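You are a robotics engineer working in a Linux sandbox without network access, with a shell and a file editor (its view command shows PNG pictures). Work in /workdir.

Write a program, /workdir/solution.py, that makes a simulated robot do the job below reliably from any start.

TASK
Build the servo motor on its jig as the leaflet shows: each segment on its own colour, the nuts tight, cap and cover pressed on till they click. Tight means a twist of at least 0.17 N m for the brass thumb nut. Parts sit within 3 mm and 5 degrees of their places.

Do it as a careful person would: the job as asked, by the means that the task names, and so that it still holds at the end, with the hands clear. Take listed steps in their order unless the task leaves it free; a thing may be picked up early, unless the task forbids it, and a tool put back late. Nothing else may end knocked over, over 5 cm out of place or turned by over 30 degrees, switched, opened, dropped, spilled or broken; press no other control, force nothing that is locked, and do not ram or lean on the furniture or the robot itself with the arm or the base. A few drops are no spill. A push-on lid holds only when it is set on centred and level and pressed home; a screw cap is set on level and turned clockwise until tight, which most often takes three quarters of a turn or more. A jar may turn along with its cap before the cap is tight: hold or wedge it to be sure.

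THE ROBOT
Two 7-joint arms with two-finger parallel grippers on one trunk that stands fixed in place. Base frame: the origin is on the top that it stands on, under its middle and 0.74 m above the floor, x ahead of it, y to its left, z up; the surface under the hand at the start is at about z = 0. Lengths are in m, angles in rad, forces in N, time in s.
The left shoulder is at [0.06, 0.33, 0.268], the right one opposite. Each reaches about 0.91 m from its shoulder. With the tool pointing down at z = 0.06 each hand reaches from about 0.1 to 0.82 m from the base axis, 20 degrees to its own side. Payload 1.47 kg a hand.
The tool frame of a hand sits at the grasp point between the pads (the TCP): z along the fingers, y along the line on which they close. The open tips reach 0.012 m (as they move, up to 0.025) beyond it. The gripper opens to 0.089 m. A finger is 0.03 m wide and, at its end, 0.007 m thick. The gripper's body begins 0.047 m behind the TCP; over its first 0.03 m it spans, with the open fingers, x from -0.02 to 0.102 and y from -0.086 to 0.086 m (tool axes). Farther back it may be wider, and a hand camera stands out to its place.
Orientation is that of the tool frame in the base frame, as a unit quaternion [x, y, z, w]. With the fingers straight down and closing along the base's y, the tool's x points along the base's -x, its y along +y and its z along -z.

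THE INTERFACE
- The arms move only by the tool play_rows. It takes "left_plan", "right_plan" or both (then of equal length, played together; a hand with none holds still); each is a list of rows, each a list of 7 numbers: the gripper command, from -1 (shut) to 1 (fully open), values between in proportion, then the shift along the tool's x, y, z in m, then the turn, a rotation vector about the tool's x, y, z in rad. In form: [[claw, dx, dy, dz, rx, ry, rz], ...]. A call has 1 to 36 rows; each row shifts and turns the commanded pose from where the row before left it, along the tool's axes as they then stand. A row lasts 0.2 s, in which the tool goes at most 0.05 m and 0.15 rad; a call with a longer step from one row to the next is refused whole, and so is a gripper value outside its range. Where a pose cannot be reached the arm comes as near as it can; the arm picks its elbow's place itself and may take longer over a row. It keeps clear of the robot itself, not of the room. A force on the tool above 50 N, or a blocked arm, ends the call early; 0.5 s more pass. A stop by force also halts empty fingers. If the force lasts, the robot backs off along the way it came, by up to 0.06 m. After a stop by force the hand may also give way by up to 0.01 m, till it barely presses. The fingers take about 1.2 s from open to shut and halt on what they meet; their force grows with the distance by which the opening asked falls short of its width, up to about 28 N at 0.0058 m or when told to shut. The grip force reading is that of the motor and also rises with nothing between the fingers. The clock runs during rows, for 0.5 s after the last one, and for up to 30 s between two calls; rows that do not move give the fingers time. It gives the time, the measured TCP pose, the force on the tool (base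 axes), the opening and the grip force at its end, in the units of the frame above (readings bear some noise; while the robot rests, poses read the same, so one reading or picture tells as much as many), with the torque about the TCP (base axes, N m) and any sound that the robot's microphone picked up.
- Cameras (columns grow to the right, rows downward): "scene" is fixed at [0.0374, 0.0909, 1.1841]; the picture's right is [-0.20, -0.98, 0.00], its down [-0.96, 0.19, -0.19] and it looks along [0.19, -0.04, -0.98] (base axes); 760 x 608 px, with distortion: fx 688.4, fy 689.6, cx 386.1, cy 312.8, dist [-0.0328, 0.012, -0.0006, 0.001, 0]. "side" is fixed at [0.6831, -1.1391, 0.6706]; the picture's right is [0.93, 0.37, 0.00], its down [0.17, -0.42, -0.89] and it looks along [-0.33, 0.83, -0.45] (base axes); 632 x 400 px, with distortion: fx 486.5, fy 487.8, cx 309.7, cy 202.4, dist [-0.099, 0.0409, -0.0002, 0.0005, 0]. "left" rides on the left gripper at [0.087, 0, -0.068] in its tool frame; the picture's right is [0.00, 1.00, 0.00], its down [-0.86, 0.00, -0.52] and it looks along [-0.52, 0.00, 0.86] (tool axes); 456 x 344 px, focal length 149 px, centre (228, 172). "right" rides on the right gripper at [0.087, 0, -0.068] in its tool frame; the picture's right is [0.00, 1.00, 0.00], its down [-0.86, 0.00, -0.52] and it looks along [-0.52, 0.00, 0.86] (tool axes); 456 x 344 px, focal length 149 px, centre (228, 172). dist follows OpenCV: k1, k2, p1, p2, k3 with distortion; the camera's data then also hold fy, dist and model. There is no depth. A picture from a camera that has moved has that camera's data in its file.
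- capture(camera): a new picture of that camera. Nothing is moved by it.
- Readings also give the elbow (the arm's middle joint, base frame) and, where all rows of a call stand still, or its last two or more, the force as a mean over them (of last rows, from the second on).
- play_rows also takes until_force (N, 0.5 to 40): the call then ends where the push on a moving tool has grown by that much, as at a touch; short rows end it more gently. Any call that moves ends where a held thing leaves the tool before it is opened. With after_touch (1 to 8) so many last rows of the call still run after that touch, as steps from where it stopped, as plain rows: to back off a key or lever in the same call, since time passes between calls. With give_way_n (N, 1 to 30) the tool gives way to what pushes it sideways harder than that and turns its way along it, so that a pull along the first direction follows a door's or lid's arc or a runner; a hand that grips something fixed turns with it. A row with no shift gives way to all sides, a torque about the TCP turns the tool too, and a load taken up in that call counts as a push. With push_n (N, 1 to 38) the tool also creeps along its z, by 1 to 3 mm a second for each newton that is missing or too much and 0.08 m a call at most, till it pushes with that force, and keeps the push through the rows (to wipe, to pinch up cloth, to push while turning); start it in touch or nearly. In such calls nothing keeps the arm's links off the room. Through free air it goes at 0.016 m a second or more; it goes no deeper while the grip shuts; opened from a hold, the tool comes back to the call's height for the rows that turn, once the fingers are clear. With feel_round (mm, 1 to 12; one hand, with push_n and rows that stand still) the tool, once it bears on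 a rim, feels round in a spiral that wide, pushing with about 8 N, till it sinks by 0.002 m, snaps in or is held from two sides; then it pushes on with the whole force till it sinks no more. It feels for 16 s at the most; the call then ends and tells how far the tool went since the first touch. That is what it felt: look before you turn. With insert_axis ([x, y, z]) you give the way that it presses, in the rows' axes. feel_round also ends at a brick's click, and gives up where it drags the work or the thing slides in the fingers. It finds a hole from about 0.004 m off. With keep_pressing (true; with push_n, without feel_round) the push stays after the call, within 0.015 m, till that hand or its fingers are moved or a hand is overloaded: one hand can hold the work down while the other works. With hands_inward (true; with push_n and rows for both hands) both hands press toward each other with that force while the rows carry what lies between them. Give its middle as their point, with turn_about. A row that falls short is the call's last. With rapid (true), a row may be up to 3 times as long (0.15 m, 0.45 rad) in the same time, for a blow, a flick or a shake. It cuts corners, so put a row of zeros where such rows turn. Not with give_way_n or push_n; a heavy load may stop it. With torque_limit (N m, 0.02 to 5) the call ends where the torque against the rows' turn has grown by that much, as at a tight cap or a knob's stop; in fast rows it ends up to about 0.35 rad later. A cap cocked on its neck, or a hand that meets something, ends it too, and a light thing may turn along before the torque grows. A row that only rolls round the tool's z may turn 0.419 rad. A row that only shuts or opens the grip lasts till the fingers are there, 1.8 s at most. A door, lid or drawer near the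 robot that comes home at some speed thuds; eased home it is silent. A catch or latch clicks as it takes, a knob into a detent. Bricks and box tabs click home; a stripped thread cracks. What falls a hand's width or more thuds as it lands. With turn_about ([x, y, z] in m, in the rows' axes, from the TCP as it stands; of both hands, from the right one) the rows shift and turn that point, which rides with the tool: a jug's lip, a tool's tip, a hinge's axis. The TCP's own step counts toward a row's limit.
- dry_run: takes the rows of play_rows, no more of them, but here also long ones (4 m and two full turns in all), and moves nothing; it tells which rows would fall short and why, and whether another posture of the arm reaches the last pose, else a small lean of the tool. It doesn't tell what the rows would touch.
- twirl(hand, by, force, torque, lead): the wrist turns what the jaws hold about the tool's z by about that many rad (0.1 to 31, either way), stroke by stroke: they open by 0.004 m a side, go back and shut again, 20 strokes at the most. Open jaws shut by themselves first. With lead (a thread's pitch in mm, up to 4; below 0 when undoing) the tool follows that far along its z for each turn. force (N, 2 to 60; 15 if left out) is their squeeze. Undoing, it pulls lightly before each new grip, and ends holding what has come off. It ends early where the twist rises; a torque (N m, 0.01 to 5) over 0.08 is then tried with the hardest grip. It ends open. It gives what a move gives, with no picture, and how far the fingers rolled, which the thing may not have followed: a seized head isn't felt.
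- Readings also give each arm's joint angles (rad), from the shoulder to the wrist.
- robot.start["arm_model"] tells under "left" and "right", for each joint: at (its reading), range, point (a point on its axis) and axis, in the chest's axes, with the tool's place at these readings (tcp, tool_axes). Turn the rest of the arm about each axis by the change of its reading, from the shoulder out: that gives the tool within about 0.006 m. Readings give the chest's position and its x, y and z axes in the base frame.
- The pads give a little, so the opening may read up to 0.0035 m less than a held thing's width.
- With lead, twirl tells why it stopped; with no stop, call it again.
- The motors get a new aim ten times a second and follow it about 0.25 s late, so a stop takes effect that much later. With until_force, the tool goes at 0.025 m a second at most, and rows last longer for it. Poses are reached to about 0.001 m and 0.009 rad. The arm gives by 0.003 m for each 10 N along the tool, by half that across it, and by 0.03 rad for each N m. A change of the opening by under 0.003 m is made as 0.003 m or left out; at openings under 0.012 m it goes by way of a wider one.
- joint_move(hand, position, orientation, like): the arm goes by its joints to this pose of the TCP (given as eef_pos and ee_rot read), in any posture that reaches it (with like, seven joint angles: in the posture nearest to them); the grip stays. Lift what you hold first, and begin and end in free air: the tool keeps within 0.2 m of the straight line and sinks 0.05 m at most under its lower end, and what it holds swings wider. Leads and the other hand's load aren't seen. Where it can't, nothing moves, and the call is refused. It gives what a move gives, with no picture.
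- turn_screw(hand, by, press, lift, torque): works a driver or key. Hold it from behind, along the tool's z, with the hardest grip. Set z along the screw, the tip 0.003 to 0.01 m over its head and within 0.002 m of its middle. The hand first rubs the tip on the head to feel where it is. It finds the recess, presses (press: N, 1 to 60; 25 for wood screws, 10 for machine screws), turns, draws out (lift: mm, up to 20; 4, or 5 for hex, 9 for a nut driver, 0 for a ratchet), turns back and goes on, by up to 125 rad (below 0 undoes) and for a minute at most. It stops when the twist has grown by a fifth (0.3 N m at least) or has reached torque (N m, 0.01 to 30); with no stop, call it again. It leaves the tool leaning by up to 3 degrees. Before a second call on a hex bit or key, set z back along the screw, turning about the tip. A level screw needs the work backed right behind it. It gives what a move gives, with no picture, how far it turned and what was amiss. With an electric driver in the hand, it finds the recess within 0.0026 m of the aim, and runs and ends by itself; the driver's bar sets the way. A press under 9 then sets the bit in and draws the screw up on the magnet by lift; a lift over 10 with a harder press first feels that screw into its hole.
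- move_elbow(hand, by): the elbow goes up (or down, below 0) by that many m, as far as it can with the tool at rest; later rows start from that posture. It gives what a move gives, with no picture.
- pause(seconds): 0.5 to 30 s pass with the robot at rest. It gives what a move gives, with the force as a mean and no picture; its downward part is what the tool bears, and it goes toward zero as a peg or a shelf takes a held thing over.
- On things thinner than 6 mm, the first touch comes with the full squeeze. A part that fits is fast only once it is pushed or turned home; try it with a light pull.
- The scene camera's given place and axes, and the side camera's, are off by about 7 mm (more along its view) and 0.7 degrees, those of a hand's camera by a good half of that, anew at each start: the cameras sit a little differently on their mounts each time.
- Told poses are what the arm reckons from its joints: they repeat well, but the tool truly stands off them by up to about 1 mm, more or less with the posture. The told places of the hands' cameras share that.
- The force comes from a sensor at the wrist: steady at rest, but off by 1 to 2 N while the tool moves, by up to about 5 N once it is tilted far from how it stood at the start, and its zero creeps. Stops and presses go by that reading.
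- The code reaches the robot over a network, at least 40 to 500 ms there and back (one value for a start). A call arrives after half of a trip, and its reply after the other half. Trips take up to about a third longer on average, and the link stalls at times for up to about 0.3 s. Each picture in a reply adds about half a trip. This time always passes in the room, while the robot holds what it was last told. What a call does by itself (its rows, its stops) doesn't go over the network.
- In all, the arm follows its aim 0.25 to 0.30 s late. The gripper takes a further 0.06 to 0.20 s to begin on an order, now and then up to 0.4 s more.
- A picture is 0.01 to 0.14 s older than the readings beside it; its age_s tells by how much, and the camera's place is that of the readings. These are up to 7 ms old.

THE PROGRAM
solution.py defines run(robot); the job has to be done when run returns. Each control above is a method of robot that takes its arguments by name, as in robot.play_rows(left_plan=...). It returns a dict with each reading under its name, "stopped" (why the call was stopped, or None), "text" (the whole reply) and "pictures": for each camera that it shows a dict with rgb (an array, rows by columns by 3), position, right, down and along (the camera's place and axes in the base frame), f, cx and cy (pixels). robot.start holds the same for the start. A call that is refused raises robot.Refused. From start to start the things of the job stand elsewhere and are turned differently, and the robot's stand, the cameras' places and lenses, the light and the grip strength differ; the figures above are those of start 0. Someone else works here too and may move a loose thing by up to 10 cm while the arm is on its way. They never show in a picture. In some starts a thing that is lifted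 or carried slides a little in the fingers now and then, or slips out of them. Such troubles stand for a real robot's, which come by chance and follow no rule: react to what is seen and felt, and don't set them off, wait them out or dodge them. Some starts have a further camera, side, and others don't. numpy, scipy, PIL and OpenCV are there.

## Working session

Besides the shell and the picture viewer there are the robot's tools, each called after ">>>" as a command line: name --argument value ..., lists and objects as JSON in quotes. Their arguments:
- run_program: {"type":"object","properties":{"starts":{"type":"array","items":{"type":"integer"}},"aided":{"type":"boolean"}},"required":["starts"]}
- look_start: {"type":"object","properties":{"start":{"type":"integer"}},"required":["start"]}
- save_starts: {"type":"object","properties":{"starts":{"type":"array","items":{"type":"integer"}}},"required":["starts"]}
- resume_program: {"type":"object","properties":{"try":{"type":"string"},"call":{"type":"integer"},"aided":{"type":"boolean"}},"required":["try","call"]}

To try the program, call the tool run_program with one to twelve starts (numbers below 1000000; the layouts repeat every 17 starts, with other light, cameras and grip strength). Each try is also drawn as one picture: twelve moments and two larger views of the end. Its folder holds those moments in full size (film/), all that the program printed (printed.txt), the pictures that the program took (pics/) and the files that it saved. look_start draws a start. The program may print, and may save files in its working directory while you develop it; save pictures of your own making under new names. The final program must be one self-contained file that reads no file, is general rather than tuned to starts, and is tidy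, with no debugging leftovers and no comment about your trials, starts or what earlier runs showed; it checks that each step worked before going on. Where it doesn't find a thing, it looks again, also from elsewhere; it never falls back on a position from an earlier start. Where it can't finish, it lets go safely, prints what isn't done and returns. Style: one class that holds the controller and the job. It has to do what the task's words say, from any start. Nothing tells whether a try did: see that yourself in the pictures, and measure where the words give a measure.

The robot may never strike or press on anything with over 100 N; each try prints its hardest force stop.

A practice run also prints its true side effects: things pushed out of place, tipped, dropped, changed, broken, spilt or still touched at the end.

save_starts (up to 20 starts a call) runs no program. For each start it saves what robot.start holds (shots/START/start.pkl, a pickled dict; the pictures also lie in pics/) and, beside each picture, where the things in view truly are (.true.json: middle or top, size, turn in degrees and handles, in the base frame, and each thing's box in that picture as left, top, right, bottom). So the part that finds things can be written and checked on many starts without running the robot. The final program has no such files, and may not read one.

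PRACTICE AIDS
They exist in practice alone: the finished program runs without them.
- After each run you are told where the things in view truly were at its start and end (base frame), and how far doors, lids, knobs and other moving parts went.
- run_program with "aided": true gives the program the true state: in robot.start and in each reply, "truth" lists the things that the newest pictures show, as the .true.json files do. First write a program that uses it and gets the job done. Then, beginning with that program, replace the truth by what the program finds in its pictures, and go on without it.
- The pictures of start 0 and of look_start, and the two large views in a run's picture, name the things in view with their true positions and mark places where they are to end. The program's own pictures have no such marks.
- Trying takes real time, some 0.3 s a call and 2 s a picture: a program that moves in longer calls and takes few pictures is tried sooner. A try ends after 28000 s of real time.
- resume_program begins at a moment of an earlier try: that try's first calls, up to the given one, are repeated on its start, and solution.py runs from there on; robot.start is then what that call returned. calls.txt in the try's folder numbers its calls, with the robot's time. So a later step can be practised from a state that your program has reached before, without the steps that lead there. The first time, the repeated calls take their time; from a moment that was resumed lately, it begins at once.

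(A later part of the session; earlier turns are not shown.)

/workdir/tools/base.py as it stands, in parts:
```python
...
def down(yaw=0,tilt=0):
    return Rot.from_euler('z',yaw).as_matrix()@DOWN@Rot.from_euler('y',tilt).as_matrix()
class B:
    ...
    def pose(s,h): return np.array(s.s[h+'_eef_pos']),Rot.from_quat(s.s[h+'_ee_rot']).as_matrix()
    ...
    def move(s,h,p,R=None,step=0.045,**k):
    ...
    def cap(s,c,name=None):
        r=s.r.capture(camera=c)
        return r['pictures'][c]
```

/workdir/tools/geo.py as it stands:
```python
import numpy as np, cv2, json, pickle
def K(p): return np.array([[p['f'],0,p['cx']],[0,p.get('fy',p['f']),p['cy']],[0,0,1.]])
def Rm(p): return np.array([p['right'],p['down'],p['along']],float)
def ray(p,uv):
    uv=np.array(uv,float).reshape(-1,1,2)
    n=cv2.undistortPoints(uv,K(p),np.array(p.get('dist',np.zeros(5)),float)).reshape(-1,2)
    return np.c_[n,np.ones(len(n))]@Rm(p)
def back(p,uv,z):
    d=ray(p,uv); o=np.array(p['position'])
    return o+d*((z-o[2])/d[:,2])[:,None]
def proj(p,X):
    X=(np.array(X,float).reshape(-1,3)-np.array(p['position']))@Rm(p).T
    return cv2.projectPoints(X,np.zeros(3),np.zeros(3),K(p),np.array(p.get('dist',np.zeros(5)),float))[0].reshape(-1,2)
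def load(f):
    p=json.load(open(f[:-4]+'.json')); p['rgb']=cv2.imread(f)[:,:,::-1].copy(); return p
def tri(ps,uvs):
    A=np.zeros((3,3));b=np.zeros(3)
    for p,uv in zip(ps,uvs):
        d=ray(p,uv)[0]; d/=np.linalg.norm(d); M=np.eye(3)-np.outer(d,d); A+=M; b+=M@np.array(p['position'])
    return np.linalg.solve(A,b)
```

```bash
cd /workdir; cat >> tools/base.py <<'E'
SH={'left':np.array([0.06,0.33,0.268]),'right':np.array([0.06,-0.33,0.268])}
def natural(h,p,yaw):
    d=np.array(p)-SH[h]; th=np.arctan2(d[1],d[0]); r=np.hypot(d[0],d[1])-0.076; z=d[2]+0.2468
    a=np.hypot(.0525,.293); b=np.hypot(.0775,.3425); D=np.hypot(r,z)
    al=np.arccos(np.clip((a*a+D*D-b*b)/(2*a*D),-1,1)); be=np.arccos(np.clip((a*a+b*b-D*D)/(2*a*b),-1,1))
    q2=np.arctan2(r,z)-al-np.arctan2(.0525,.293)
    q4=np.pi-be+np.arctan2(.0525,.293)+np.arctan2(.0775,.3425)
    q6=np.pi-q2-q4; q7=np.pi-(yaw-th)%(2*np.pi)
    s=-1 if h=='left' else 1
    return [s*th,q2,0,q4,0,q6,s*q7]
def quat(R): return [float(x) for x in Rot.from_matrix(R).as_quat()]
def path_rows(claw,p0,R0,poses):
    out=[]
    for p,R in poses:
        out.append([float(x) for x in [claw,*(R0.T@(p-p0)),*Rot.from_matrix(R0.T@R).as_rotvec()]]); p0,R0=p,R
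    return out
E
cat > solution.py <<'E'
import sys,os,time
sys.path.insert(0,'/workdir/tools')
from base import *
def run(robot):
    b=B(robot)
    def pol(h,r,th,z): return np.array([SH[h][0]+r*np.cos(th),SH[h][1]+r*np.sin(th),z])
    def jm(h,r,th,z,rel):
        p=pol(h,r,th,z); q=natural(h,p,th+rel)
        try:
            b.s=robot.joint_move(hand=h,position=p.tolist(),orientation=quat(down(th+rel)),like=[float(x) for x in q])
        except robot.Refused as e: print('refused',e)
        print(h,r,th,rel,'want',np.round(q,2),'got',b.s[h+'_joint angles'],b.s['t'],b.pose(h)[0]-p)
    jm('left',0.3,0.9,0.3,np.pi)
    h='right'
    for th,rel in ((0.3,np.pi),(0.3,np.pi/2),(0.3,0.4),(1.5,np.pi),(-1.3,np.pi)):
        jm(h,0.3,th,0.3,rel)
        R=down(th+rel)
        for z in (0.02,0.12,0.25):
            poses=[(pol(h,r,th,z),R) for r in np.arange(0.3,0.05,-0.01)]
            t=robot.dry_run(right_plan=path_rows(1,*b.pose(h),poses))['text']
            print('  in',z,t[:230])
        if th==0.3 and rel>3:
          for z in (0.02,0.12,0.2,0.25,0.3):
            poses=[(pol(h,r,th,z),R) for r in np.arange(0.6,0.8,0.01)]
            t=robot.dry_run(right_plan=path_rows(1,*b.pose(h),poses))['text']
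            print('  out',z,t[:200])
    # polar sweeps with rows: posture drift
    jm(h,0.3,0,0.3,np.pi)
    cur=np.array([0.3,0,0.3,np.pi])
    for tgt in [(0.3,1.3,0.3,np.pi),(0.18,1.3,0.25,1.0),(0.18,-1.0,0.25,5.5),(0.6,0.3,0.3,0.3),(0.3,0.5,0.2,6.0),(0.3,0,0.3,np.pi)]:
        tgt=np.array(tgt); n=36
        poses=[]
        for k in range(1,n+1):
            c=cur+(tgt-cur)*k/n; poses.append((pol(h,*c[:3]),down(c[1]+c[3])))
        t0=b.s['t'];w=time.time()
        b.s=robot.play_rows(right_plan=path_rows(1,*b.pose(h),poses),rapid=True); cur=tgt
        print(tgt,b.s['stopped'],b.s['t']-t0,time.time()-w,b.s[h+'_joint angles'],np.round(natural(h,poses[-1][0],tgt[1]+tgt[3]),2),b.pose(h)[0]-poses[-1][0])
E
```

```text
(no output)
```

>>> run_program --starts '[0]'

```text
start 0: the program ran to its end; ended at 70 s after 33 calls; force stops 0; side effects: none; picture: runs/005_start0/film.png
truly, at the start (base frame, m): motor bearing middle [0.169, 0.106, 0.005], turned 122.0 degrees; motor bearing middle [0.465, 0.078, 0.005], turned -80.0 degrees; yellow stator segment middle [0.329, 0.353, 0.026], turned 98.0 degrees; green stator segment middle [0.44, -0.007, 0.026], turned -22.0 degrees; red stator segment middle [0.354, 0.257, 0.026], turned 170.0 degrees; yellow stator segment middle [0.247, 0.526, 0.026], turned -173.0 degrees; green stator segment middle [0.209, 0.354, 0.026], turned 116.0 degrees; red stator segment middle [0.291, 0.172, 0.026], turned -33.0 degrees; orange bus ring middle [0.452, 0.333, 0.005], turned 64.0 degrees; blue stator housing middle [0.151, -0.071, 0.034], turned -170.0 degrees; servo rotor middle [0.079, -0.17, 0.07], turned -94.0 degrees; front shield middle [0.426, -0.364, 0.014], turned 91.0 degrees; brown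 lip seal middle [0.292, -0.245, 0.005], turned -33.0 degrees; black shaft spacer middle [0.548, -0.343, 0.005], turned 97.0 degrees; toothed pulley middle [0.143, -0.433, 0.011], turned 170.0 degrees; brass thumb nut middle [0.248, -0.102, 0.007], turned -54.0 degrees
truly, at the end (base frame, m): motor bearing middle [0.169, 0.106, 0.005], turned 122.0 degrees; motor bearing middle [0.465, 0.078, 0.005], turned -80.0 degrees; yellow stator segment middle [0.329, 0.353, 0.026], turned 98.0 degrees; green stator segment middle [0.44, -0.007, 0.026], turned -22.0 degrees; red stator segment middle [0.354, 0.257, 0.026], turned 170.0 degrees; yellow stator segment middle [0.247, 0.526, 0.026], turned -173.0 degrees; green stator segment middle [0.209, 0.354, 0.026], turned 116.0 degrees; red stator segment middle [0.291, 0.172, 0.026], turned -33.0 degrees; orange bus ring middle [0.452, 0.333, 0.005], turned 64.0 degrees; blue stator housing middle [0.151, -0.071, 0.034], turned -170.0 degrees; servo rotor middle [0.079, -0.17, 0.07], turned -94.0 degrees; front shield middle [0.426, -0.364, 0.014], turned 91.0 degrees; brown lip seal middle [0.292, -0.245, 0.005], turned -33.0 degrees; black shaft spacer middle [0.548, -0.343, 0.005], turned 97.0 degrees; toothed pulley middle [0.143, -0.433, 0.011], turned 170.0 degrees; brass thumb nut middle [0.248, -0.102, 0.007], turned -54.0 degrees
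e arm would meet the robot's body; short by 0.085 m and 0.0 rad; no clear posture reaches the las
  in 0.12 right hand would fall short: row 19, 20, 21, 22, 23, 24, 25 (row 19: the arm would meet the robot's body; short by 0.005 m and 0.0 rad; no clear posture reaches the last pose from here)
  in 0.25 right hand would fall short: row 24, 25 (row 24: the arm would meet the robot's body; short by 0.013 m and 0.0 rad; no clear posture reaches the last pose from here)
right 0.3 -1.3 3.141592653589793 want [-1.3  -0.62  0.    2.38  0.    1.38  0.  ] got [-1.262, -0.618, -0.031, 2.382, -0.017, 1.377, 0.017] 20.5 [-0.0008 -0.0001  0.0004]
  in 0.02 right hand would fall short: row 14, 15, 16, 17, 18, 19, 20, 21, 22, 23, 24, 25 (row 14: joint 4 at its end (1 is at the shoulder); short by 0.01 m and 0.0 rad; no clear posture reaches the last pose from here)
  in 0.12 right hand would fall short: row 19, 20, 21, 22, 23, 24, 25 (row 19: the arm would meet the robot's body; short by 0.005 m and 0.0 rad; no clear posture reaches the last pose from here)
  in 0.25 right hand would fall short: row 23, 24, 25 (row 23: the arm would meet the robot's body; short by 0.007 m and 0.0 rad; no clear posture reaches the last pose from here)
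right 0.3 0 3.141592653589793 want [ 0.   -0.62  0.    2.38  0.    1.38  0.  ] got [-0.002, -0.618, 0.005, 2.382, 0.0, 1.379, 0.002] 22.9 [-0.0003  0.0008  0.0001]
[0.3    1.3    0.3    3.1416] None 7.800000000000001 3.3446004390716553 [0.667, -0.719, 0.457, 2.379, 0.295, 1.433, -0.319] [ 1.3  -0.62  0.    2.38  0.    1.38  0.  ] [ 0.0006 -0.0023  0.0003]
[0.18 1.3  0.25 1.  ] None 8.2 4.063253402709961 [0.45, -1.33, 0.482, 2.726, 0.471, 1.698, 1.482] [ 1.3  -1.13  0.    2.76  0.    1.51  2.14] [ 0.0005  0.0006 -0.0009]
[ 0.18 -1.    0.25  5.5 ] None 7.700000000000003 4.48830771446228 [0.545, -1.737, -0.586, 2.644, -0.698, 2.142, -1.131] [-1.   -1.13  0.    2.76  0.    1.51 -2.36] [-0.0004  0.0003 -0.0005]
[0.6 0.3 0.3 0.3] None 7.899999999999999 4.053598165512085 [0.911, 0.632, -0.977, 1.206, 0.51, 1.55, 2.569] [0.3  0.45 0.   1.23 0.   1.46 2.84] [ 0.0007 -0.0005  0.0007]
[0.3 0.5 0.2 6. ] None 7.799999999999997 3.8321568965911865 [1.501, -0.895, -0.846, 2.601, -0.66, 1.295, -2.269] [ 0.5  -0.57  0.    2.64  0.    1.07 -2.86] [ 0.0004 -0.0008 -0.0016]
[0.3    0.     0.3    3.1416] None 7.799999999999997 3.7090699672698975 [0.531, -0.679, -0.393, 2.372, -0.239, 1.415, 0.262] [ 0.   -0.62  0.    2.38  0.    1.38  0.  ] [0.0005 0.0007 0.0006]
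```

```bash
cd /workdir; sed -E 's/right hand would fall short: //; s/, [0-9, ]+ \(/.. (/; s/no clear posture reaches the last pose from here/NP/' runs/005_start0/printed.txt | head -24 | cut -c1-190
```

```text
left 0.3 0.9 3.141592653589793 want [-0.9  -0.62  0.    2.38  0.    1.38  0.  ] got [-0.922, -0.618, 0.014, 2.384, 0.009, 1.375, -0.012] 3.5 [-0.0003  0.0006 -0.0002]
right 0.3 0.3 3.141592653589793 want [ 0.3  -0.62  0.    2.38  0.    1.38  0.  ] got [0.291, -0.623, 0.007, 2.386, 0.002, 1.375, -0.005] 7.2 [-0.0005 -0.0005  0.0001]
  in 0.02 row 14.. (row 14: joint 4 at its end (1 is at the shoulder); short by 0.009 m and 0.0 rad; NP)
  in 0.12 row 19.. (row 19: the arm would meet the robot's body; short by 0.005 m and 0.0 rad; NP)
  in 0.25 row 24.. (row 24: the arm would meet the robot's body; short by 0.012 m and 0.0 rad; NP)
  out 0.02 row 14.. (row 14: the arm is stretched; short by 0.006 m and 0.0 rad; NP)
  out 0.12 row 13.. (row 13: the arm is stretched; short by 0.003 m and 0.0 rad; NP)
  out 0.2 row 12.. (row 12: the arm is stretched; short by 0.011 m and 0.0 rad; NP)
  out 0.25 row 10.. (row 10: the arm is stretched; short by 0.008 m and 0.0 rad; NP)
  out 0.3 row 8.. (row 8: the arm is stretched; short by 0.009 m and 0.0 rad; NP)
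right 0.3 0.3 1.5707963267948966 want [ 0.3  -0.62  0.    2.38  0.    1.38  1.57] got [0.325, -0.618, -0.017, 2.384, -0.012, 1.377, 1.585] 10.3 [-0.0002 -0.0002 -0.0002]
  in 0.02 row 14.. (row 14: joint 4 at its end (1 is at the shoulder); short by 0.01 m and 0.0 rad; NP)
  in 0.12 row 16.. (row 16: the arm would meet the robot's body; short by 0.006 m and 0.0 rad; NP)
  in 0.25 row 18.. (row 18: the arm would meet the robot's body; short by 0.01 m and 0.0 rad; NP)
right 0.3 0.3 0.4 want [ 0.3  -0.62  0.    2.38  0.    1.38  2.74] got [0.274, -0.618, 0.019, 2.384, 0.01, 1.377, 2.728] 12.5 [-0.0002 -0.0004 -0.0003]
  in 0.02 row 12.. (row 12: joint 4, 7 at its end (1 is at the shoulder); short by 0.012 m and 0.0 rad; NP)
  in 0.12 row 15.. (row 15: the arm would meet the robot's body; short by 0.005 m and 0.0 rad; NP)
  in 0.25 row 18.. (row 18: the arm would meet the robot's body; short by 0.007 m and 0.0 rad; NP)
right 0.3 1.5 3.141592653589793 want [ 1.5  -0.62  0.    2.38  0.    1.38  0.  ] got [1.445, -0.62, 0.042, 2.384, 0.024, 1.377, -0.024] 16.5 [-0.0004 -0.      0.0001]
  in 0.02 row 1.. (row 1: the arm would meet the robot's body; short by 0.085 m and 0.0 rad; no clear posture reaches the las
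  in 0.12 row 19.. (row 19: the arm would meet the robot's body; short by 0.005 m and 0.0 rad; NP)
  in 0.25 row 24.. (row 24: the arm would meet the robot's body; short by 0.013 m and 0.0 rad; NP)
right 0.3 -1.3 3.141592653589793 want [-1.3  -0.62  0.    2.38  0.    1.38  0.  ] got [-1.262, -0.618, -0.031, 2.382, -0.017, 1.377, 0.017] 20.5 [-0.0008 -0.0001  0.0004]
  in 0.02 row 14.. (row 14: joint 4 at its end (1 is at the shoulder); short by 0.01 m and 0.0 rad; NP)
```

```bash
cd /workdir
cat >> tools/base.py <<'E'
import cv2,json
def pol(h,r,th,z): return np.array([SH[h][0]+r*np.cos(th),SH[h][1]+r*np.sin(th),z])
def jm(b,h,p,yaw,tilt=0):
    p=np.array(p,float); q=natural(h,p,yaw)
    try: b.s=b.r.joint_move(hand=h,position=p.tolist(),orientation=quat(down(yaw,tilt)),like=[float(x) for x in q])
    except b.r.Refused as e: print('refused',e)
def snap(b,h,name):
    c=b.cap(h)
    cv2.imwrite(name+'.png',c['rgb'][:,:,::-1])
    json.dump({k:(x.tolist() if hasattr(x,'tolist') else x) for k,x in c.items() if k!='rgb'}|{'tcp':b.s.get(h+'_eef_pos'),'q':b.s.get(h+'_ee_rot')},open(name+'.json','w'))
    return c
E
cat > solution.py <<'E'
import sys,os,time
sys.path.insert(0,'/workdir/tools')
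from base import *
def run(robot):
    b=B(robot)
    jm(b,'left',pol('left',0.3,0.9,0.3),0.9+np.pi)
    h='right'; th=-0.3
    for rel in (np.pi,np.pi/2):
        jm(b,h,pol(h,0.25,th,0.2),th+rel)
        for r in (0.11,0.125,0.14,0.155,0.17):
            t=robot.dry_run(right_plan=path_rows(1,*b.pose(h),[(pol(h,r,th,0.022),down(th+rel))]))['text']
            print(rel,r,t[30:300])
    jm(b,h,pol(h,0.25,th,0.2),th+np.pi)
    for tilt in (0.15,0.25,0.35,0.45):
        t=robot.dry_run(right_plan=path_rows(1,*b.pose(h),[(pol(h,r,th,0.022),down(th+np.pi,-tilt)) for r in np.arange(0.2,0.07,-0.01)]))['text']
        print('tilt',tilt,t[30:200])
    # side views with the left hand
    jm(b,h,pol(h,0.4,-0.6,0.3),np.pi)
    def view(h,name,cam,yaw,tilt):
        R=down(yaw,tilt); p=np.array(cam)-R@np.array([0.087,0,-0.068])
        jm(b,h,[p[0],p[1],0.3],yaw,tilt); b.move(h,p,R); snap(b,h,name); print(name,b.s[h+'_joint angles']); b.move(h,[p[0],p[1],0.3],R)
    view('left','jig_s',(0.30,0.16,0.12),-1.35,-0.9)
    view('left','seg_s',(0.38,0.30,0.085),-2.0,-0.5)
    view('left','rotor_s',(0.20,-0.08,0.135),-2.5,-0.8)
    jm(b,'left',pol('left',0.3,0.9,0.3),0.9+np.pi)
    view('right','jig_s2',(0.34,-0.17,0.12),1.57,-0.9)
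    # gripper seen by the other hand
    jm(b,h,[0.4,-0.12,0.25],np.pi/2)
    view('left','g1',(0.4,0.08,0.31),-1.57,-1.0)
    jm(b,h,[0.4,-0.12,0.25],np.pi); snap(b,'left','g2')
    jm(b,h,[0.4,-0.12,0.25],-np.pi/2); snap(b,'left','g3')
    b.claw[h]=-0.5; b.s=robot.play_rows(right_plan=[[-0.5,0,0,0,0,0,0]]); print(b.s['right_grip_width']); snap(b,'left','g4'); snap(b,'right','g5')
E
```

```text
(no output)
```

>>> run_program --starts '[0]'

```text
start 0: the program ran to its end; ended at 61 s after 48 calls; force stops 0; side effects: none; picture: runs/006_start0/film.png
truly, at the start (base frame, m): motor bearing middle [0.169, 0.106, 0.005], turned 122.0 degrees; motor bearing middle [0.465, 0.078, 0.005], turned -80.0 degrees; yellow stator segment middle [0.329, 0.353, 0.026], turned 98.0 degrees; green stator segment middle [0.44, -0.007, 0.026], turned -22.0 degrees; red stator segment middle [0.354, 0.257, 0.026], turned 170.0 degrees; yellow stator segment middle [0.247, 0.526, 0.026], turned -173.0 degrees; green stator segment middle [0.209, 0.354, 0.026], turned 116.0 degrees; red stator segment middle [0.291, 0.172, 0.026], turned -33.0 degrees; orange bus ring middle [0.452, 0.333, 0.005], turned 64.0 degrees; blue stator housing middle [0.151, -0.071, 0.034], turned -170.0 degrees; servo rotor middle [0.079, -0.17, 0.07], turned -94.0 degrees; front shield middle [0.426, -0.364, 0.014], turned 91.0 degrees; brown lip seal middle [0.292, -0.245, 0.005], turned -33.0 degrees; black shaft spacer middle [0.548, -0.343, 0.005], turned 97.0 degrees; toothed pulley middle [0.143, -0.433, 0.011], turned 170.0 degrees; brass thumb nut middle [0.248, -0.102, 0.007], turned -54.0 degrees
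truly, at the end (base frame, m): motor bearing middle [0.169, 0.106, 0.005], turned 122.0 degrees; motor bearing middle [0.465, 0.078, 0.005], turned -80.0 degrees; yellow stator segment middle [0.329, 0.353, 0.026], turned 98.0 degrees; green stator segment middle [0.44, -0.007, 0.026], turned -22.0 degrees; red stator segment middle [0.354, 0.257, 0.026], turned 170.0 degrees; yellow stator segment middle [0.247, 0.526, 0.026], turned -173.0 degrees; green stator segment middle [0.209, 0.354, 0.026], turned 116.0 degrees; red stator segment middle [0.291, 0.172, 0.026], turned -33.0 degrees; orange bus ring middle [0.452, 0.333, 0.005], turned 64.0 degrees; blue stator housing middle [0.151, -0.071, 0.034], turned -170.0 degrees; servo rotor middle [0.079, -0.17, 0.07], turned -94.0 degrees; front shield middle [0.426, -0.364, 0.014], turned 91.0 degrees; brown lip seal middle [0.292, -0.245, 0.005], turned -33.0 degrees; black shaft spacer middle [0.548, -0.343, 0.005], turned 97.0 degrees; toothed pulley middle [0.143, -0.433, 0.011], turned 170.0 degrees; brass thumb nut middle [0.248, -0.102, 0.007], turned -54.0 degrees
0.227, 0.0] rad about the base axes)
3.141592653589793 0.14 ow 1 (row 1: joint 2, 4 at its end (1 is at the shoulder); short by 0.047 m and 0.0 rad; another posture of the arm reaches the last pose)
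3.141592653589793 0.155 ow 1 (row 1: joint 2, 4 at its end (1 is at the shoulder); short by 0.031 m and 0.0 rad; another posture of the arm reaches the last pose)
3.141592653589793 0.17 ow 1 (row 1: joint 4 at its end (1 is at the shoulder); short by 0.012 m and 0.0 rad; another posture of the arm reaches the last pose)
1.5707963267948966 0.11 ow 1 (row 1: the arm would meet the robot's body; short by 0.082 m and 0.0 rad; no clear posture reaches the last pose from here)
1.5707963267948966 0.125 ow 1 (row 1: joint 2, 4 at its end (1 is at the shoulder); short by 0.061 m and 0.0 rad; no clear posture reaches the last pose from here)
1.5707963267948966 0.14 ow 1 (row 1: joint 2, 4 at its end (1 is at the shoulder); short by 0.047 m and 0.0 rad; no clear posture reaches the last pose from here; it does with the tool turned by [-0.244, 0.471, 0.0] rad about the base axes)
1.5707963267948966 0.155 ow 1 (row 1: joint 2, 4 at its end (1 is at the shoulder); short by 0.031 m and 0.0 rad; no clear posture reaches the last pose from here; it does with the tool turned by [-0.122, 0.227, 0.0] rad about the base axes)
1.5707963267948966 0.17 ow 1 (row 1: joint 4 at its end (1 is at the shoulder); short by 0.012 m and 0.0 rad; another posture of the arm reaches the last pose)
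tilt 0.15 ow 8, 9, 10, 11, 12, 13 (row 8: joint 4 at its end (1 is at the shoulder); short by 0.01 m and 0.0 rad; no clear posture reaches the last pose from here; it does with the
tilt 0.25 ow 10, 11, 12, 13 (row 10: the arm would meet the robot's body; short by 0.009 m and 0.0 rad; no clear posture reaches the last pose from here; it does with the tool turn
tilt 0.35 ow 12, 13 (row 12: the arm would meet the robot's body; short by 0.009 m and 0.0 rad; no clear posture reaches the last pose from here; it does with the tool turned by [-
tilt 0.45 ow 13 (row 13: the arm would meet the robot's body; short by 0.01 m and 0.0 rad; no clear posture reaches the last pose from here; it does with the tool turned by [-0.209
jig_s [1.831, -0.901, -1.115, 2.918, 1.15, -0.227, 1.147]
seg_s [0.524, -0.122, -0.358, 2.724, 0.648, 0.782, 0.789]
rotor_s [1.709, 0.091, -0.527, 2.334, 1.169, 0.908, 0.979]
jig_s2 [1.508, -0.506, -1.025, 2.784, 1.112, 0.408, 1.019]
g1 [1.454, -0.476, -0.778, 2.36, 0.796, 0.62, 1.651]
0.0224
```

```bash
cd /workdir; python3 - <<'E'
import cv2,json,numpy as np
d='runs/006_start0/'
def c(n,x0,y0,x1,y1,s): 
    im=cv2.resize(cv2.imread(d+n+'.png')[y0:y1,x0:x1][::-1,::-1],None,fx=s,fy=s,interpolation=cv2.INTER_LANCZOS4)
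    return (255*(im/255.)**0.7).astype('u1')
cv2.imwrite('v/a.png',np.vstack([np.hstack([c('jig_s',130,0,330,200,3),c('jig_s2',130,0,330,200,3),c('rotor_s',130,0,330,200,3)]),np.hstack([c('g2',130,0,330,200,3),c('g3',130,0,330,200,3),c('g4',130,0,330,200,3)])]))
E
```

```text
(no output)
```

View /workdir/v/a.png

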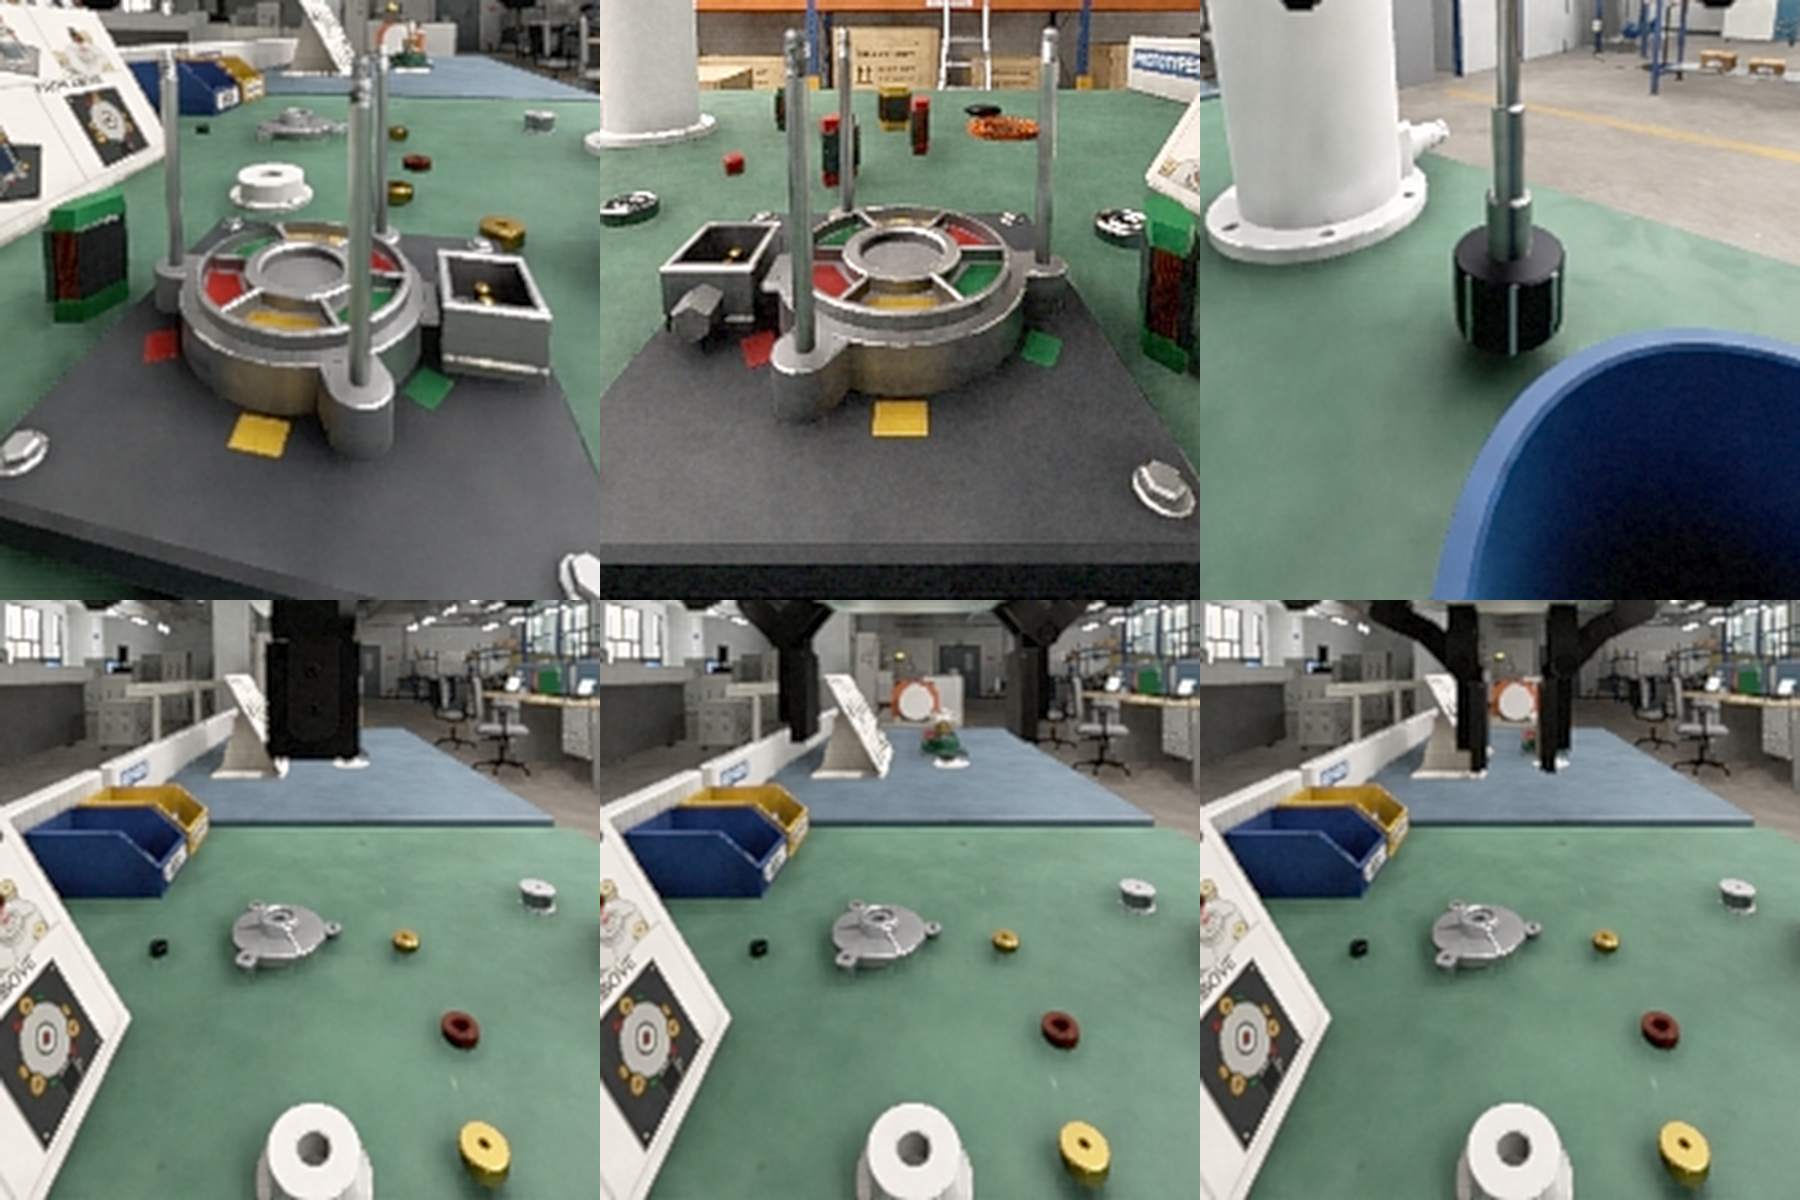

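```bash
cd /workdir; cat > tools/ba0.py <<'E'
import sys,glob; sys.path.insert(0,'/workdir/tools')
from geo import *
from scipy.optimize import least_squares
from scipy.spatial.transform import Rotation as Rot
np.set_printoptions(precision=4,suppress=True,linewidth=200)
fs=sorted(glob.glob('/workdir/runs/003_start0/pics/*right.png'))[13:17]
ps=[load(f) for f in fs]
F={'c':[(446,358),(1309,350),(425,1066),(1278,1070)],'A':[(453,652),(1467,590),(678,1157),(1469,974)],'B':[(700,353),(1407,174),(263,925),(1013,1132)],'C':[(226,356),(1097,511),(329,1332),(1337,1353)],
'tab':[(586,352),(1416,227),(421,887),(1165,953)],'p-+':[(722,62),None,(136,779),(973,1078)],'p++':[(626,507),(1598,314),(652,762),None],'p+-':[(260,507),(1293,568),(583,1240),(1561,1072)],'p--':[(178,70),(997,345),None,None],
'b--':[(383,68),(1077,212),(202,1131),(1180,1254)],'b-+':[(519,67),(1150,105),(175,1019),(1105,1197)],'b++':[(512,203),(1233,194),(277,1018),(1153,1148)],'b+-':[(385,203),(1160,287),(287,1127),(1228,1207)],
'pin':[(448,141),(1160,202),(241,1070),(1170,1194)],'bolt++':[(607,488),(1558,313),(612,806),(1228,740)],'bolt+-':[(280,489),(1286,546),(563,1217),(1523,1074)],'bolt-+':[(682,103),None,(175,821),(1009,1080)],'stand':[(100,495),(1183,638),(549,1351),(1635,1197)],
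'rodB':[(590,285),(1352,178),(335,915),(1128,1040)]}
obs=[]
for j,(k,v) in enumerate(F.items()):
    for i,q in enumerate(v):
        if q: obs.append((j,i,(q[0]-864*(i%2)+.5)/3.6-.5+110,(q[1]-720*(i//2)+.5)/3.6-.5+30))
X0=np.array([tri([ps[o[1]] for o in obs if o[0]==j],[o[2:] for o in obs if o[0]==j]) for j in range(len(F))])
def res(x):
    X=x[6:].reshape(-1,3);r=[]
    for j,i,u,v in obs:
        p=ps[i];c=Rot.from_rotvec(x[3:6]).as_matrix()@(Rm(p)@(X[j]-p['position'])-x[:3])
        r+=[p['f']*c[0]/c[2]+p['cx']-u,p['f']*c[1]/c[2]+p['cy']-v]
    return np.r_[r,x[:3]/0.004*.3,x[3:6]/0.007*.3]
s=least_squares(res,np.r_[np.zeros(6),X0.ravel()]);print(s.x[:6],np.std(s.fun))
X=s.x[6:].reshape(-1,3);c=X[1:4].mean(0);a=np.arctan2(*(X[1]-c)[1::-1]);print(c,np.degrees(a))
for k,x in zip(F,X): d=Rot.from_euler('z',-a).apply(x-[c[0],c[1],0]);print(k,np.round(d*1000,1),round(np.hypot(*d[:2])*1000,1))
E
python3 tools/ba0.py; python3 - <<'E'
import sys; sys.path.insert(0,'/workdir/tools')
from geo import *
def rect(n,c,z,half,ppm=9000,yaw=0):
    p=load('/workdir/runs/004_start0/'+n+'.png'); N=int(2*half*ppm); g=(np.arange(N)-N/2+.5)/ppm
    U,V=np.meshgrid(g,-g); a=np.radians(yaw)
    X=np.stack([c[0]+U*np.cos(a)-V*np.sin(a),c[1]+U*np.sin(a)+V*np.cos(a),0*U+z],-1).reshape(-1,3)
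    q=(X-p['position'])@Rm(p).T; uv=(p['f']*q[:,:2]/q[:,2:]+[p['cx'],p['cy']]).reshape(N,N,2).astype('f4')
    im=cv2.remap(p['rgb'],uv[...,0],uv[...,1],cv2.INTER_CUBIC)[:,:,::-1].copy()
    for k in range(-5,6):
        x=int(N/2+k*0.005*ppm); cv2.line(im,(x,0),(x,N),(255,255,255) if k else (0,0,255),1); cv2.line(im,(0,x),(N,x),(255,255,255) if k else (0,0,255),1)
    return im
cv2.imwrite('/workdir/v/a.png',np.hstack([rect('seg_t',(0.247,0.526),0.051,0.027,yaw=-173),rect('seg2_t',(0.329,0.353),0.051,0.027,yaw=98),cv2.resize(cv2.imread('/workdir/runs/006_start0/seg_s.png')[0:162,150:312][::-1,::-1],(486,486),interpolation=cv2.INTER_CUBIC)]))
E
```

```text
[-0.0007  0.0004 -0.003  -0.0062  0.0036  0.0002] 0.3813351015649825
[0.3409 0.0006 0.1152] 0.0117979921668735
c [-0.9 -0.1 15.7] 0.9
A [ 58.   -0.  114.1] 58.0
B [-29.1  49.5 116.3] 57.5
C [-28.9 -49.5 115.1] 57.3
tab [-0.3 58.6  0.4] 58.6
p-+ [-94.7  91.8  -2.2] 131.9
p++ [76.9 90.8 -1.2] 119.0
p+- [ 74.9 -89.2   2.8] 116.5
p-- [-91.8 -88.    6.6] 127.1
b-- [-89.  -19.9  28.1] 91.2
b-+ [-89.6  20.1  24.5] 91.9
b++ [-54.8  19.8  26.6] 58.2
b+- [-55.4 -20.1  27.7] 58.9
pin [-72.3  -0.   18.2] 72.3
bolt++ [63.6 78.7  2.7] 101.2
bolt+- [ 63.8 -78.5   2.5] 101.2
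bolt-+ [-83.5  79.7   0.9] 115.5
stand [  64.9 -163.6    4.8] 176.0
rodB [-29.7  50.6  20.3] 58.7
```

View /workdir/v/a.png

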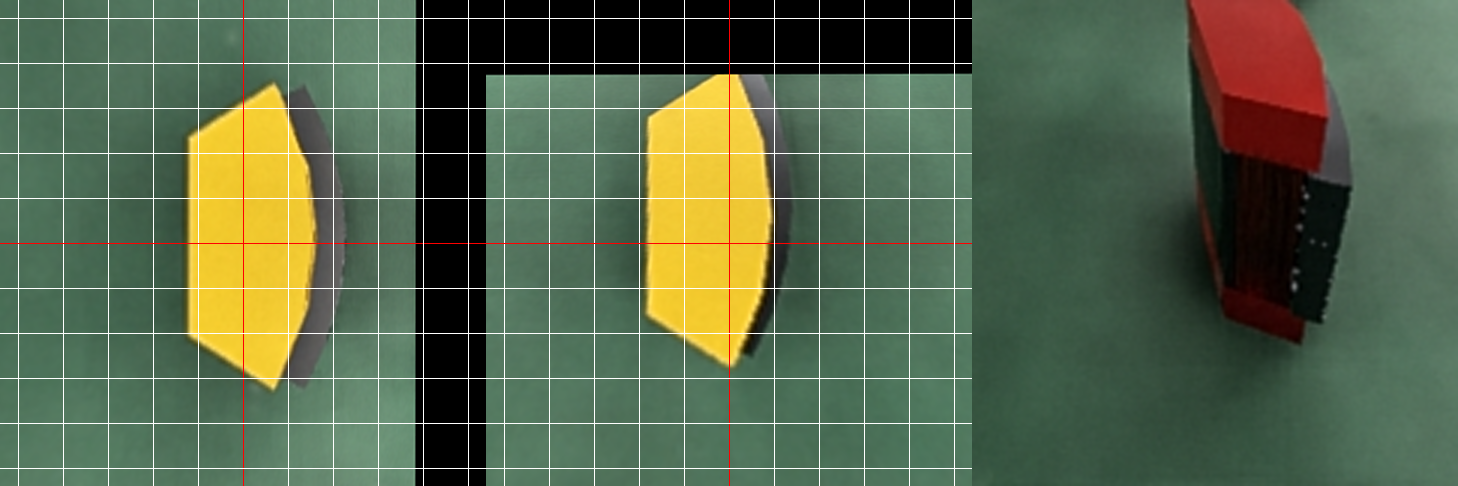

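```bash
cd /workdir; cat > solution.py <<'E'
import sys,os,time
sys.path.insert(0,'/workdir/tools')
from base import *
def run(robot):
    b=B(robot)
    J=np.array([0.3405,0.0005,0])
    for h,o in (('right','left'),('left','right')):
        jm(b,o,pol(o,0.3,0.5*(1 if o=='left' else -1),0.3),np.pi)
        k=0
        for yaw,tilt,z,off in [(0,0,.16,.03),(-1.2,0,.15,.05),(-2.4,0,.15,.07),(2.6,0,.15,.05),(1.5,0,.15,.03),(1.5,-0.5,.16,0.0),(-1.5,-0.5,.16,0.0),(-1.5,0.3,.17,0.1),(3.1,-0.5,.16,0),(3.1,0,.28,.05)]:
            p=J+[0,0,z]-down(yaw)@np.array([off,0,0])
            jm(b,h,p+[0,0,0.06],yaw,tilt); b.move(h,p,down(yaw,tilt)); b.s=robot.pause(seconds=0.5); snap(b,h,f'{h}{k}'); k+=1
            b.move(h,p+[0,0,0.06])
    h='left'
    jm(b,h,J+[0,0,0.2],np.pi)
    print('after jm',b.pose(h)[0])
    def pr(t): print(t,b.s[h+'_eef_pos'],b.s[h+'_ee_rot'],b.s[h+'_wrist_force'],b.s['t'])
    for i in range(3): b.s=robot.play_rows(left_plan=[[1,0,0,0,0,0,0]]); pr('zero')
    for i in range(4): b.s=robot.play_rows(left_plan=[[1,0.0003,0,0,0,0,0]]); pr('0.3mm')
    for i in range(2):
        b.s=robot.play_rows(left_plan=[[1,0.04,0,0,0,0,0]]); pr('+40')
        b.s=robot.play_rows(left_plan=[[1,-0.04,0,0,0,0,0]]); pr('-40')
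    b.s=robot.pause(seconds=1); pr('pause')
    b.claw[h]=-1; b.s=robot.play_rows(left_plan=[[-1,0,0,0,0,0,0]]); print(b.s['left_grip_width'],b.s['left_grip_force'])
    for name,xy,z0,yaw in [('table',(0,0.13),0.05,np.pi),('plate',(0.0,0.078),0.05,np.pi),('rod',(0.058,0),0.165,np.pi),('box',(-0.075,0),0.09,np.pi/2*3),('box2',(-0.072,0.015),0.09,np.pi/2*3)]:
        p=J+[*xy,0.19]; b.move(h,p,down(yaw)); p[2]=z0; b.move(h,p,down(yaw))
        p[2]=z0-0.04; b.move(h,p,down(yaw),step=0.0015,until_force=3); pr(name); print(b.s['text'].split('\n')[0],b.s['stopped'])
        p[2]=0.19; b.move(h,p,down(yaw))
E
```

```text
(no output)
```

>>> run_program --starts '[0]'

```text
start 0: the program ran to its end; ended at 171 s after 136 calls; force stops 0; side effects: none; picture: runs/007_start0/film.png
truly, at the start (base frame, m): motor bearing middle [0.169, 0.106, 0.005], turned 122.0 degrees; motor bearing middle [0.465, 0.078, 0.005], turned -80.0 degrees; yellow stator segment middle [0.329, 0.353, 0.026], turned 98.0 degrees; green stator segment middle [0.44, -0.007, 0.026], turned -22.0 degrees; red stator segment middle [0.354, 0.257, 0.026], turned 170.0 degrees; yellow stator segment middle [0.247, 0.526, 0.026], turned -173.0 degrees; green stator segment middle [0.209, 0.354, 0.026], turned 116.0 degrees; red stator segment middle [0.291, 0.172, 0.026], turned -33.0 degrees; orange bus ring middle [0.452, 0.333, 0.005], turned 64.0 degrees; blue stator housing middle [0.151, -0.071, 0.034], turned -170.0 degrees; servo rotor middle [0.079, -0.17, 0.07], turned -94.0 degrees; front shield middle [0.426, -0.364, 0.014], turned 91.0 degrees; brown lip seal middle [0.292, -0.245, 0.005], turned -33.0 degrees; black shaft spacer middle [0.548, -0.343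, 0.005], turned 97.0 degrees; toothed pulley middle [0.143, -0.433, 0.011], turned 170.0 degrees; brass thumb nut middle [0.248, -0.102, 0.007], turned -54.0 degrees
truly, at the end (base frame, m): motor bearing middle [0.169, 0.106, 0.005], turned 122.0 degrees; motor bearing middle [0.465, 0.078, 0.005], turned -80.0 degrees; yellow stator segment middle [0.329, 0.353, 0.026], turned 98.0 degrees; green stator segment middle [0.44, -0.007, 0.026], turned -22.0 degrees; red stator segment middle [0.354, 0.257, 0.026], turned 170.0 degrees; yellow stator segment middle [0.247, 0.526, 0.026], turned -173.0 degrees; green stator segment middle [0.209, 0.354, 0.026], turned 116.0 degrees; red stator segment middle [0.291, 0.172, 0.026], turned -33.0 degrees; orange bus ring middle [0.452, 0.333, 0.005], turned 64.0 degrees; blue stator housing middle [0.151, -0.071, 0.034], turned -170.0 degrees; servo rotor middle [0.079, -0.17, 0.07], turned -94.0 degrees; front shield middle [0.426, -0.364, 0.014], turned 91.0 degrees; brown lip seal middle [0.292, -0.245, 0.005], turned -33.0 degrees; black shaft spacer middle [0.548, -0.343, 0.005], turned 97.0 degrees; toothed pulley middle [0.143, -0.433, 0.011], turned 170.0 degrees; brass thumb nut middle [0.248, -0.102, 0.007], turned -54.0 degrees
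0 [0.3817, 0.0005, 0.2] [1.0, 0.001, -0.001, 0.001] [0.4, 0.5, 0.4] 123.6
-40 [0.342, 0.001, 0.1992] [1.0, 0.001, 0.001, 0.001] [-0.3, 0.9, -0.1] 124.4
+40 [0.3821, 0.0004, 0.2001] [1.0, 0.001, -0.001, 0.001] [-0.1, 0.6, 0.3] 125.4
-40 [0.3414, 0.0005, 0.2] [1.0, 0.001, 0.001, 0.001] [0.2, 0.3, -0.2] 126.1
pause [0.3415, 0.0006, 0.1999] [1.0, 0.001, 0.0, 0.001] [-0.1, 0.4, 0.1] 127.7
0.0 22.0
STOPPED stopped in row 20 (left hand): the force on the tool changed by as much as was asked; the commanded pose now lies on the row's line, as far along as the tool got
table [0.3415, 0.1314, 0.0244] [1.0, -0.001, 0.0, -0.003] [0.2, 0.5, 0.5] 136.9
t: 136.9 stopped in row 20 (left hand): the force on the tool changed by as much as was asked; the commanded pose now lies on the row's line, as far along as the tool got
STOPPED stopped in row 11 (left hand): the force on the tool changed by as much as was asked; the commanded pose now lies on the row's line, as far along as the tool got
plate [0.3407, 0.0792, 0.0366] [1.0, -0.001, 0.002, 0.001] [-0.1, 0.7, 0.6] 143.6
t: 143.6 stopped in row 11 (left hand): the force on the tool changed by as much as was asked; the commanded pose now lies on the row's line, as far along as the tool got
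STOPPED stopped in row 19 (left hand): the force on the tool changed by as much as was asked; the commanded pose now lies on the row's line, as far along as the tool got
rod [0.3993, 0.0006, 0.1413] [1.0, 0.0, 0.001, 0.0] [0.0, 1.1, 1.1] 151.4
t: 151.4 stopped in row 19 (left hand): the force on the tool changed by as much as was asked; the commanded pose now lies on the row's line, as far along as the tool got
STOPPED stopped in row 23 (left hand): the force on the tool changed by as much as was asked; the commanded pose now lies on the row's line, as far along as the tool got
box [0.266, 0.0002, 0.0594] [0.708, 0.706, -0.001, -0.002] [1.0, 1.0, 0.0] 161.7
t: 161.7 stopped in row 23 (left hand): the force on the tool changed by as much as was asked; the commanded pose now lies on the row's line, as far along as the tool got
STOPPED stopped in row 21 (left hand): the force on the tool changed by as much as was asked; the commanded pose now lies on the row's line, as far along as the tool got
box2 [0.2681, 0.0159, 0.0603] [0.708, 0.706, 0.002, -0.002] [0.1, 0.5, 0.2] 169.7
t: 169.7 stopped in row 21 (left hand): the force on the tool changed by as much as was asked; the commanded pose now lies on the row's line, as far along as the tool got
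```

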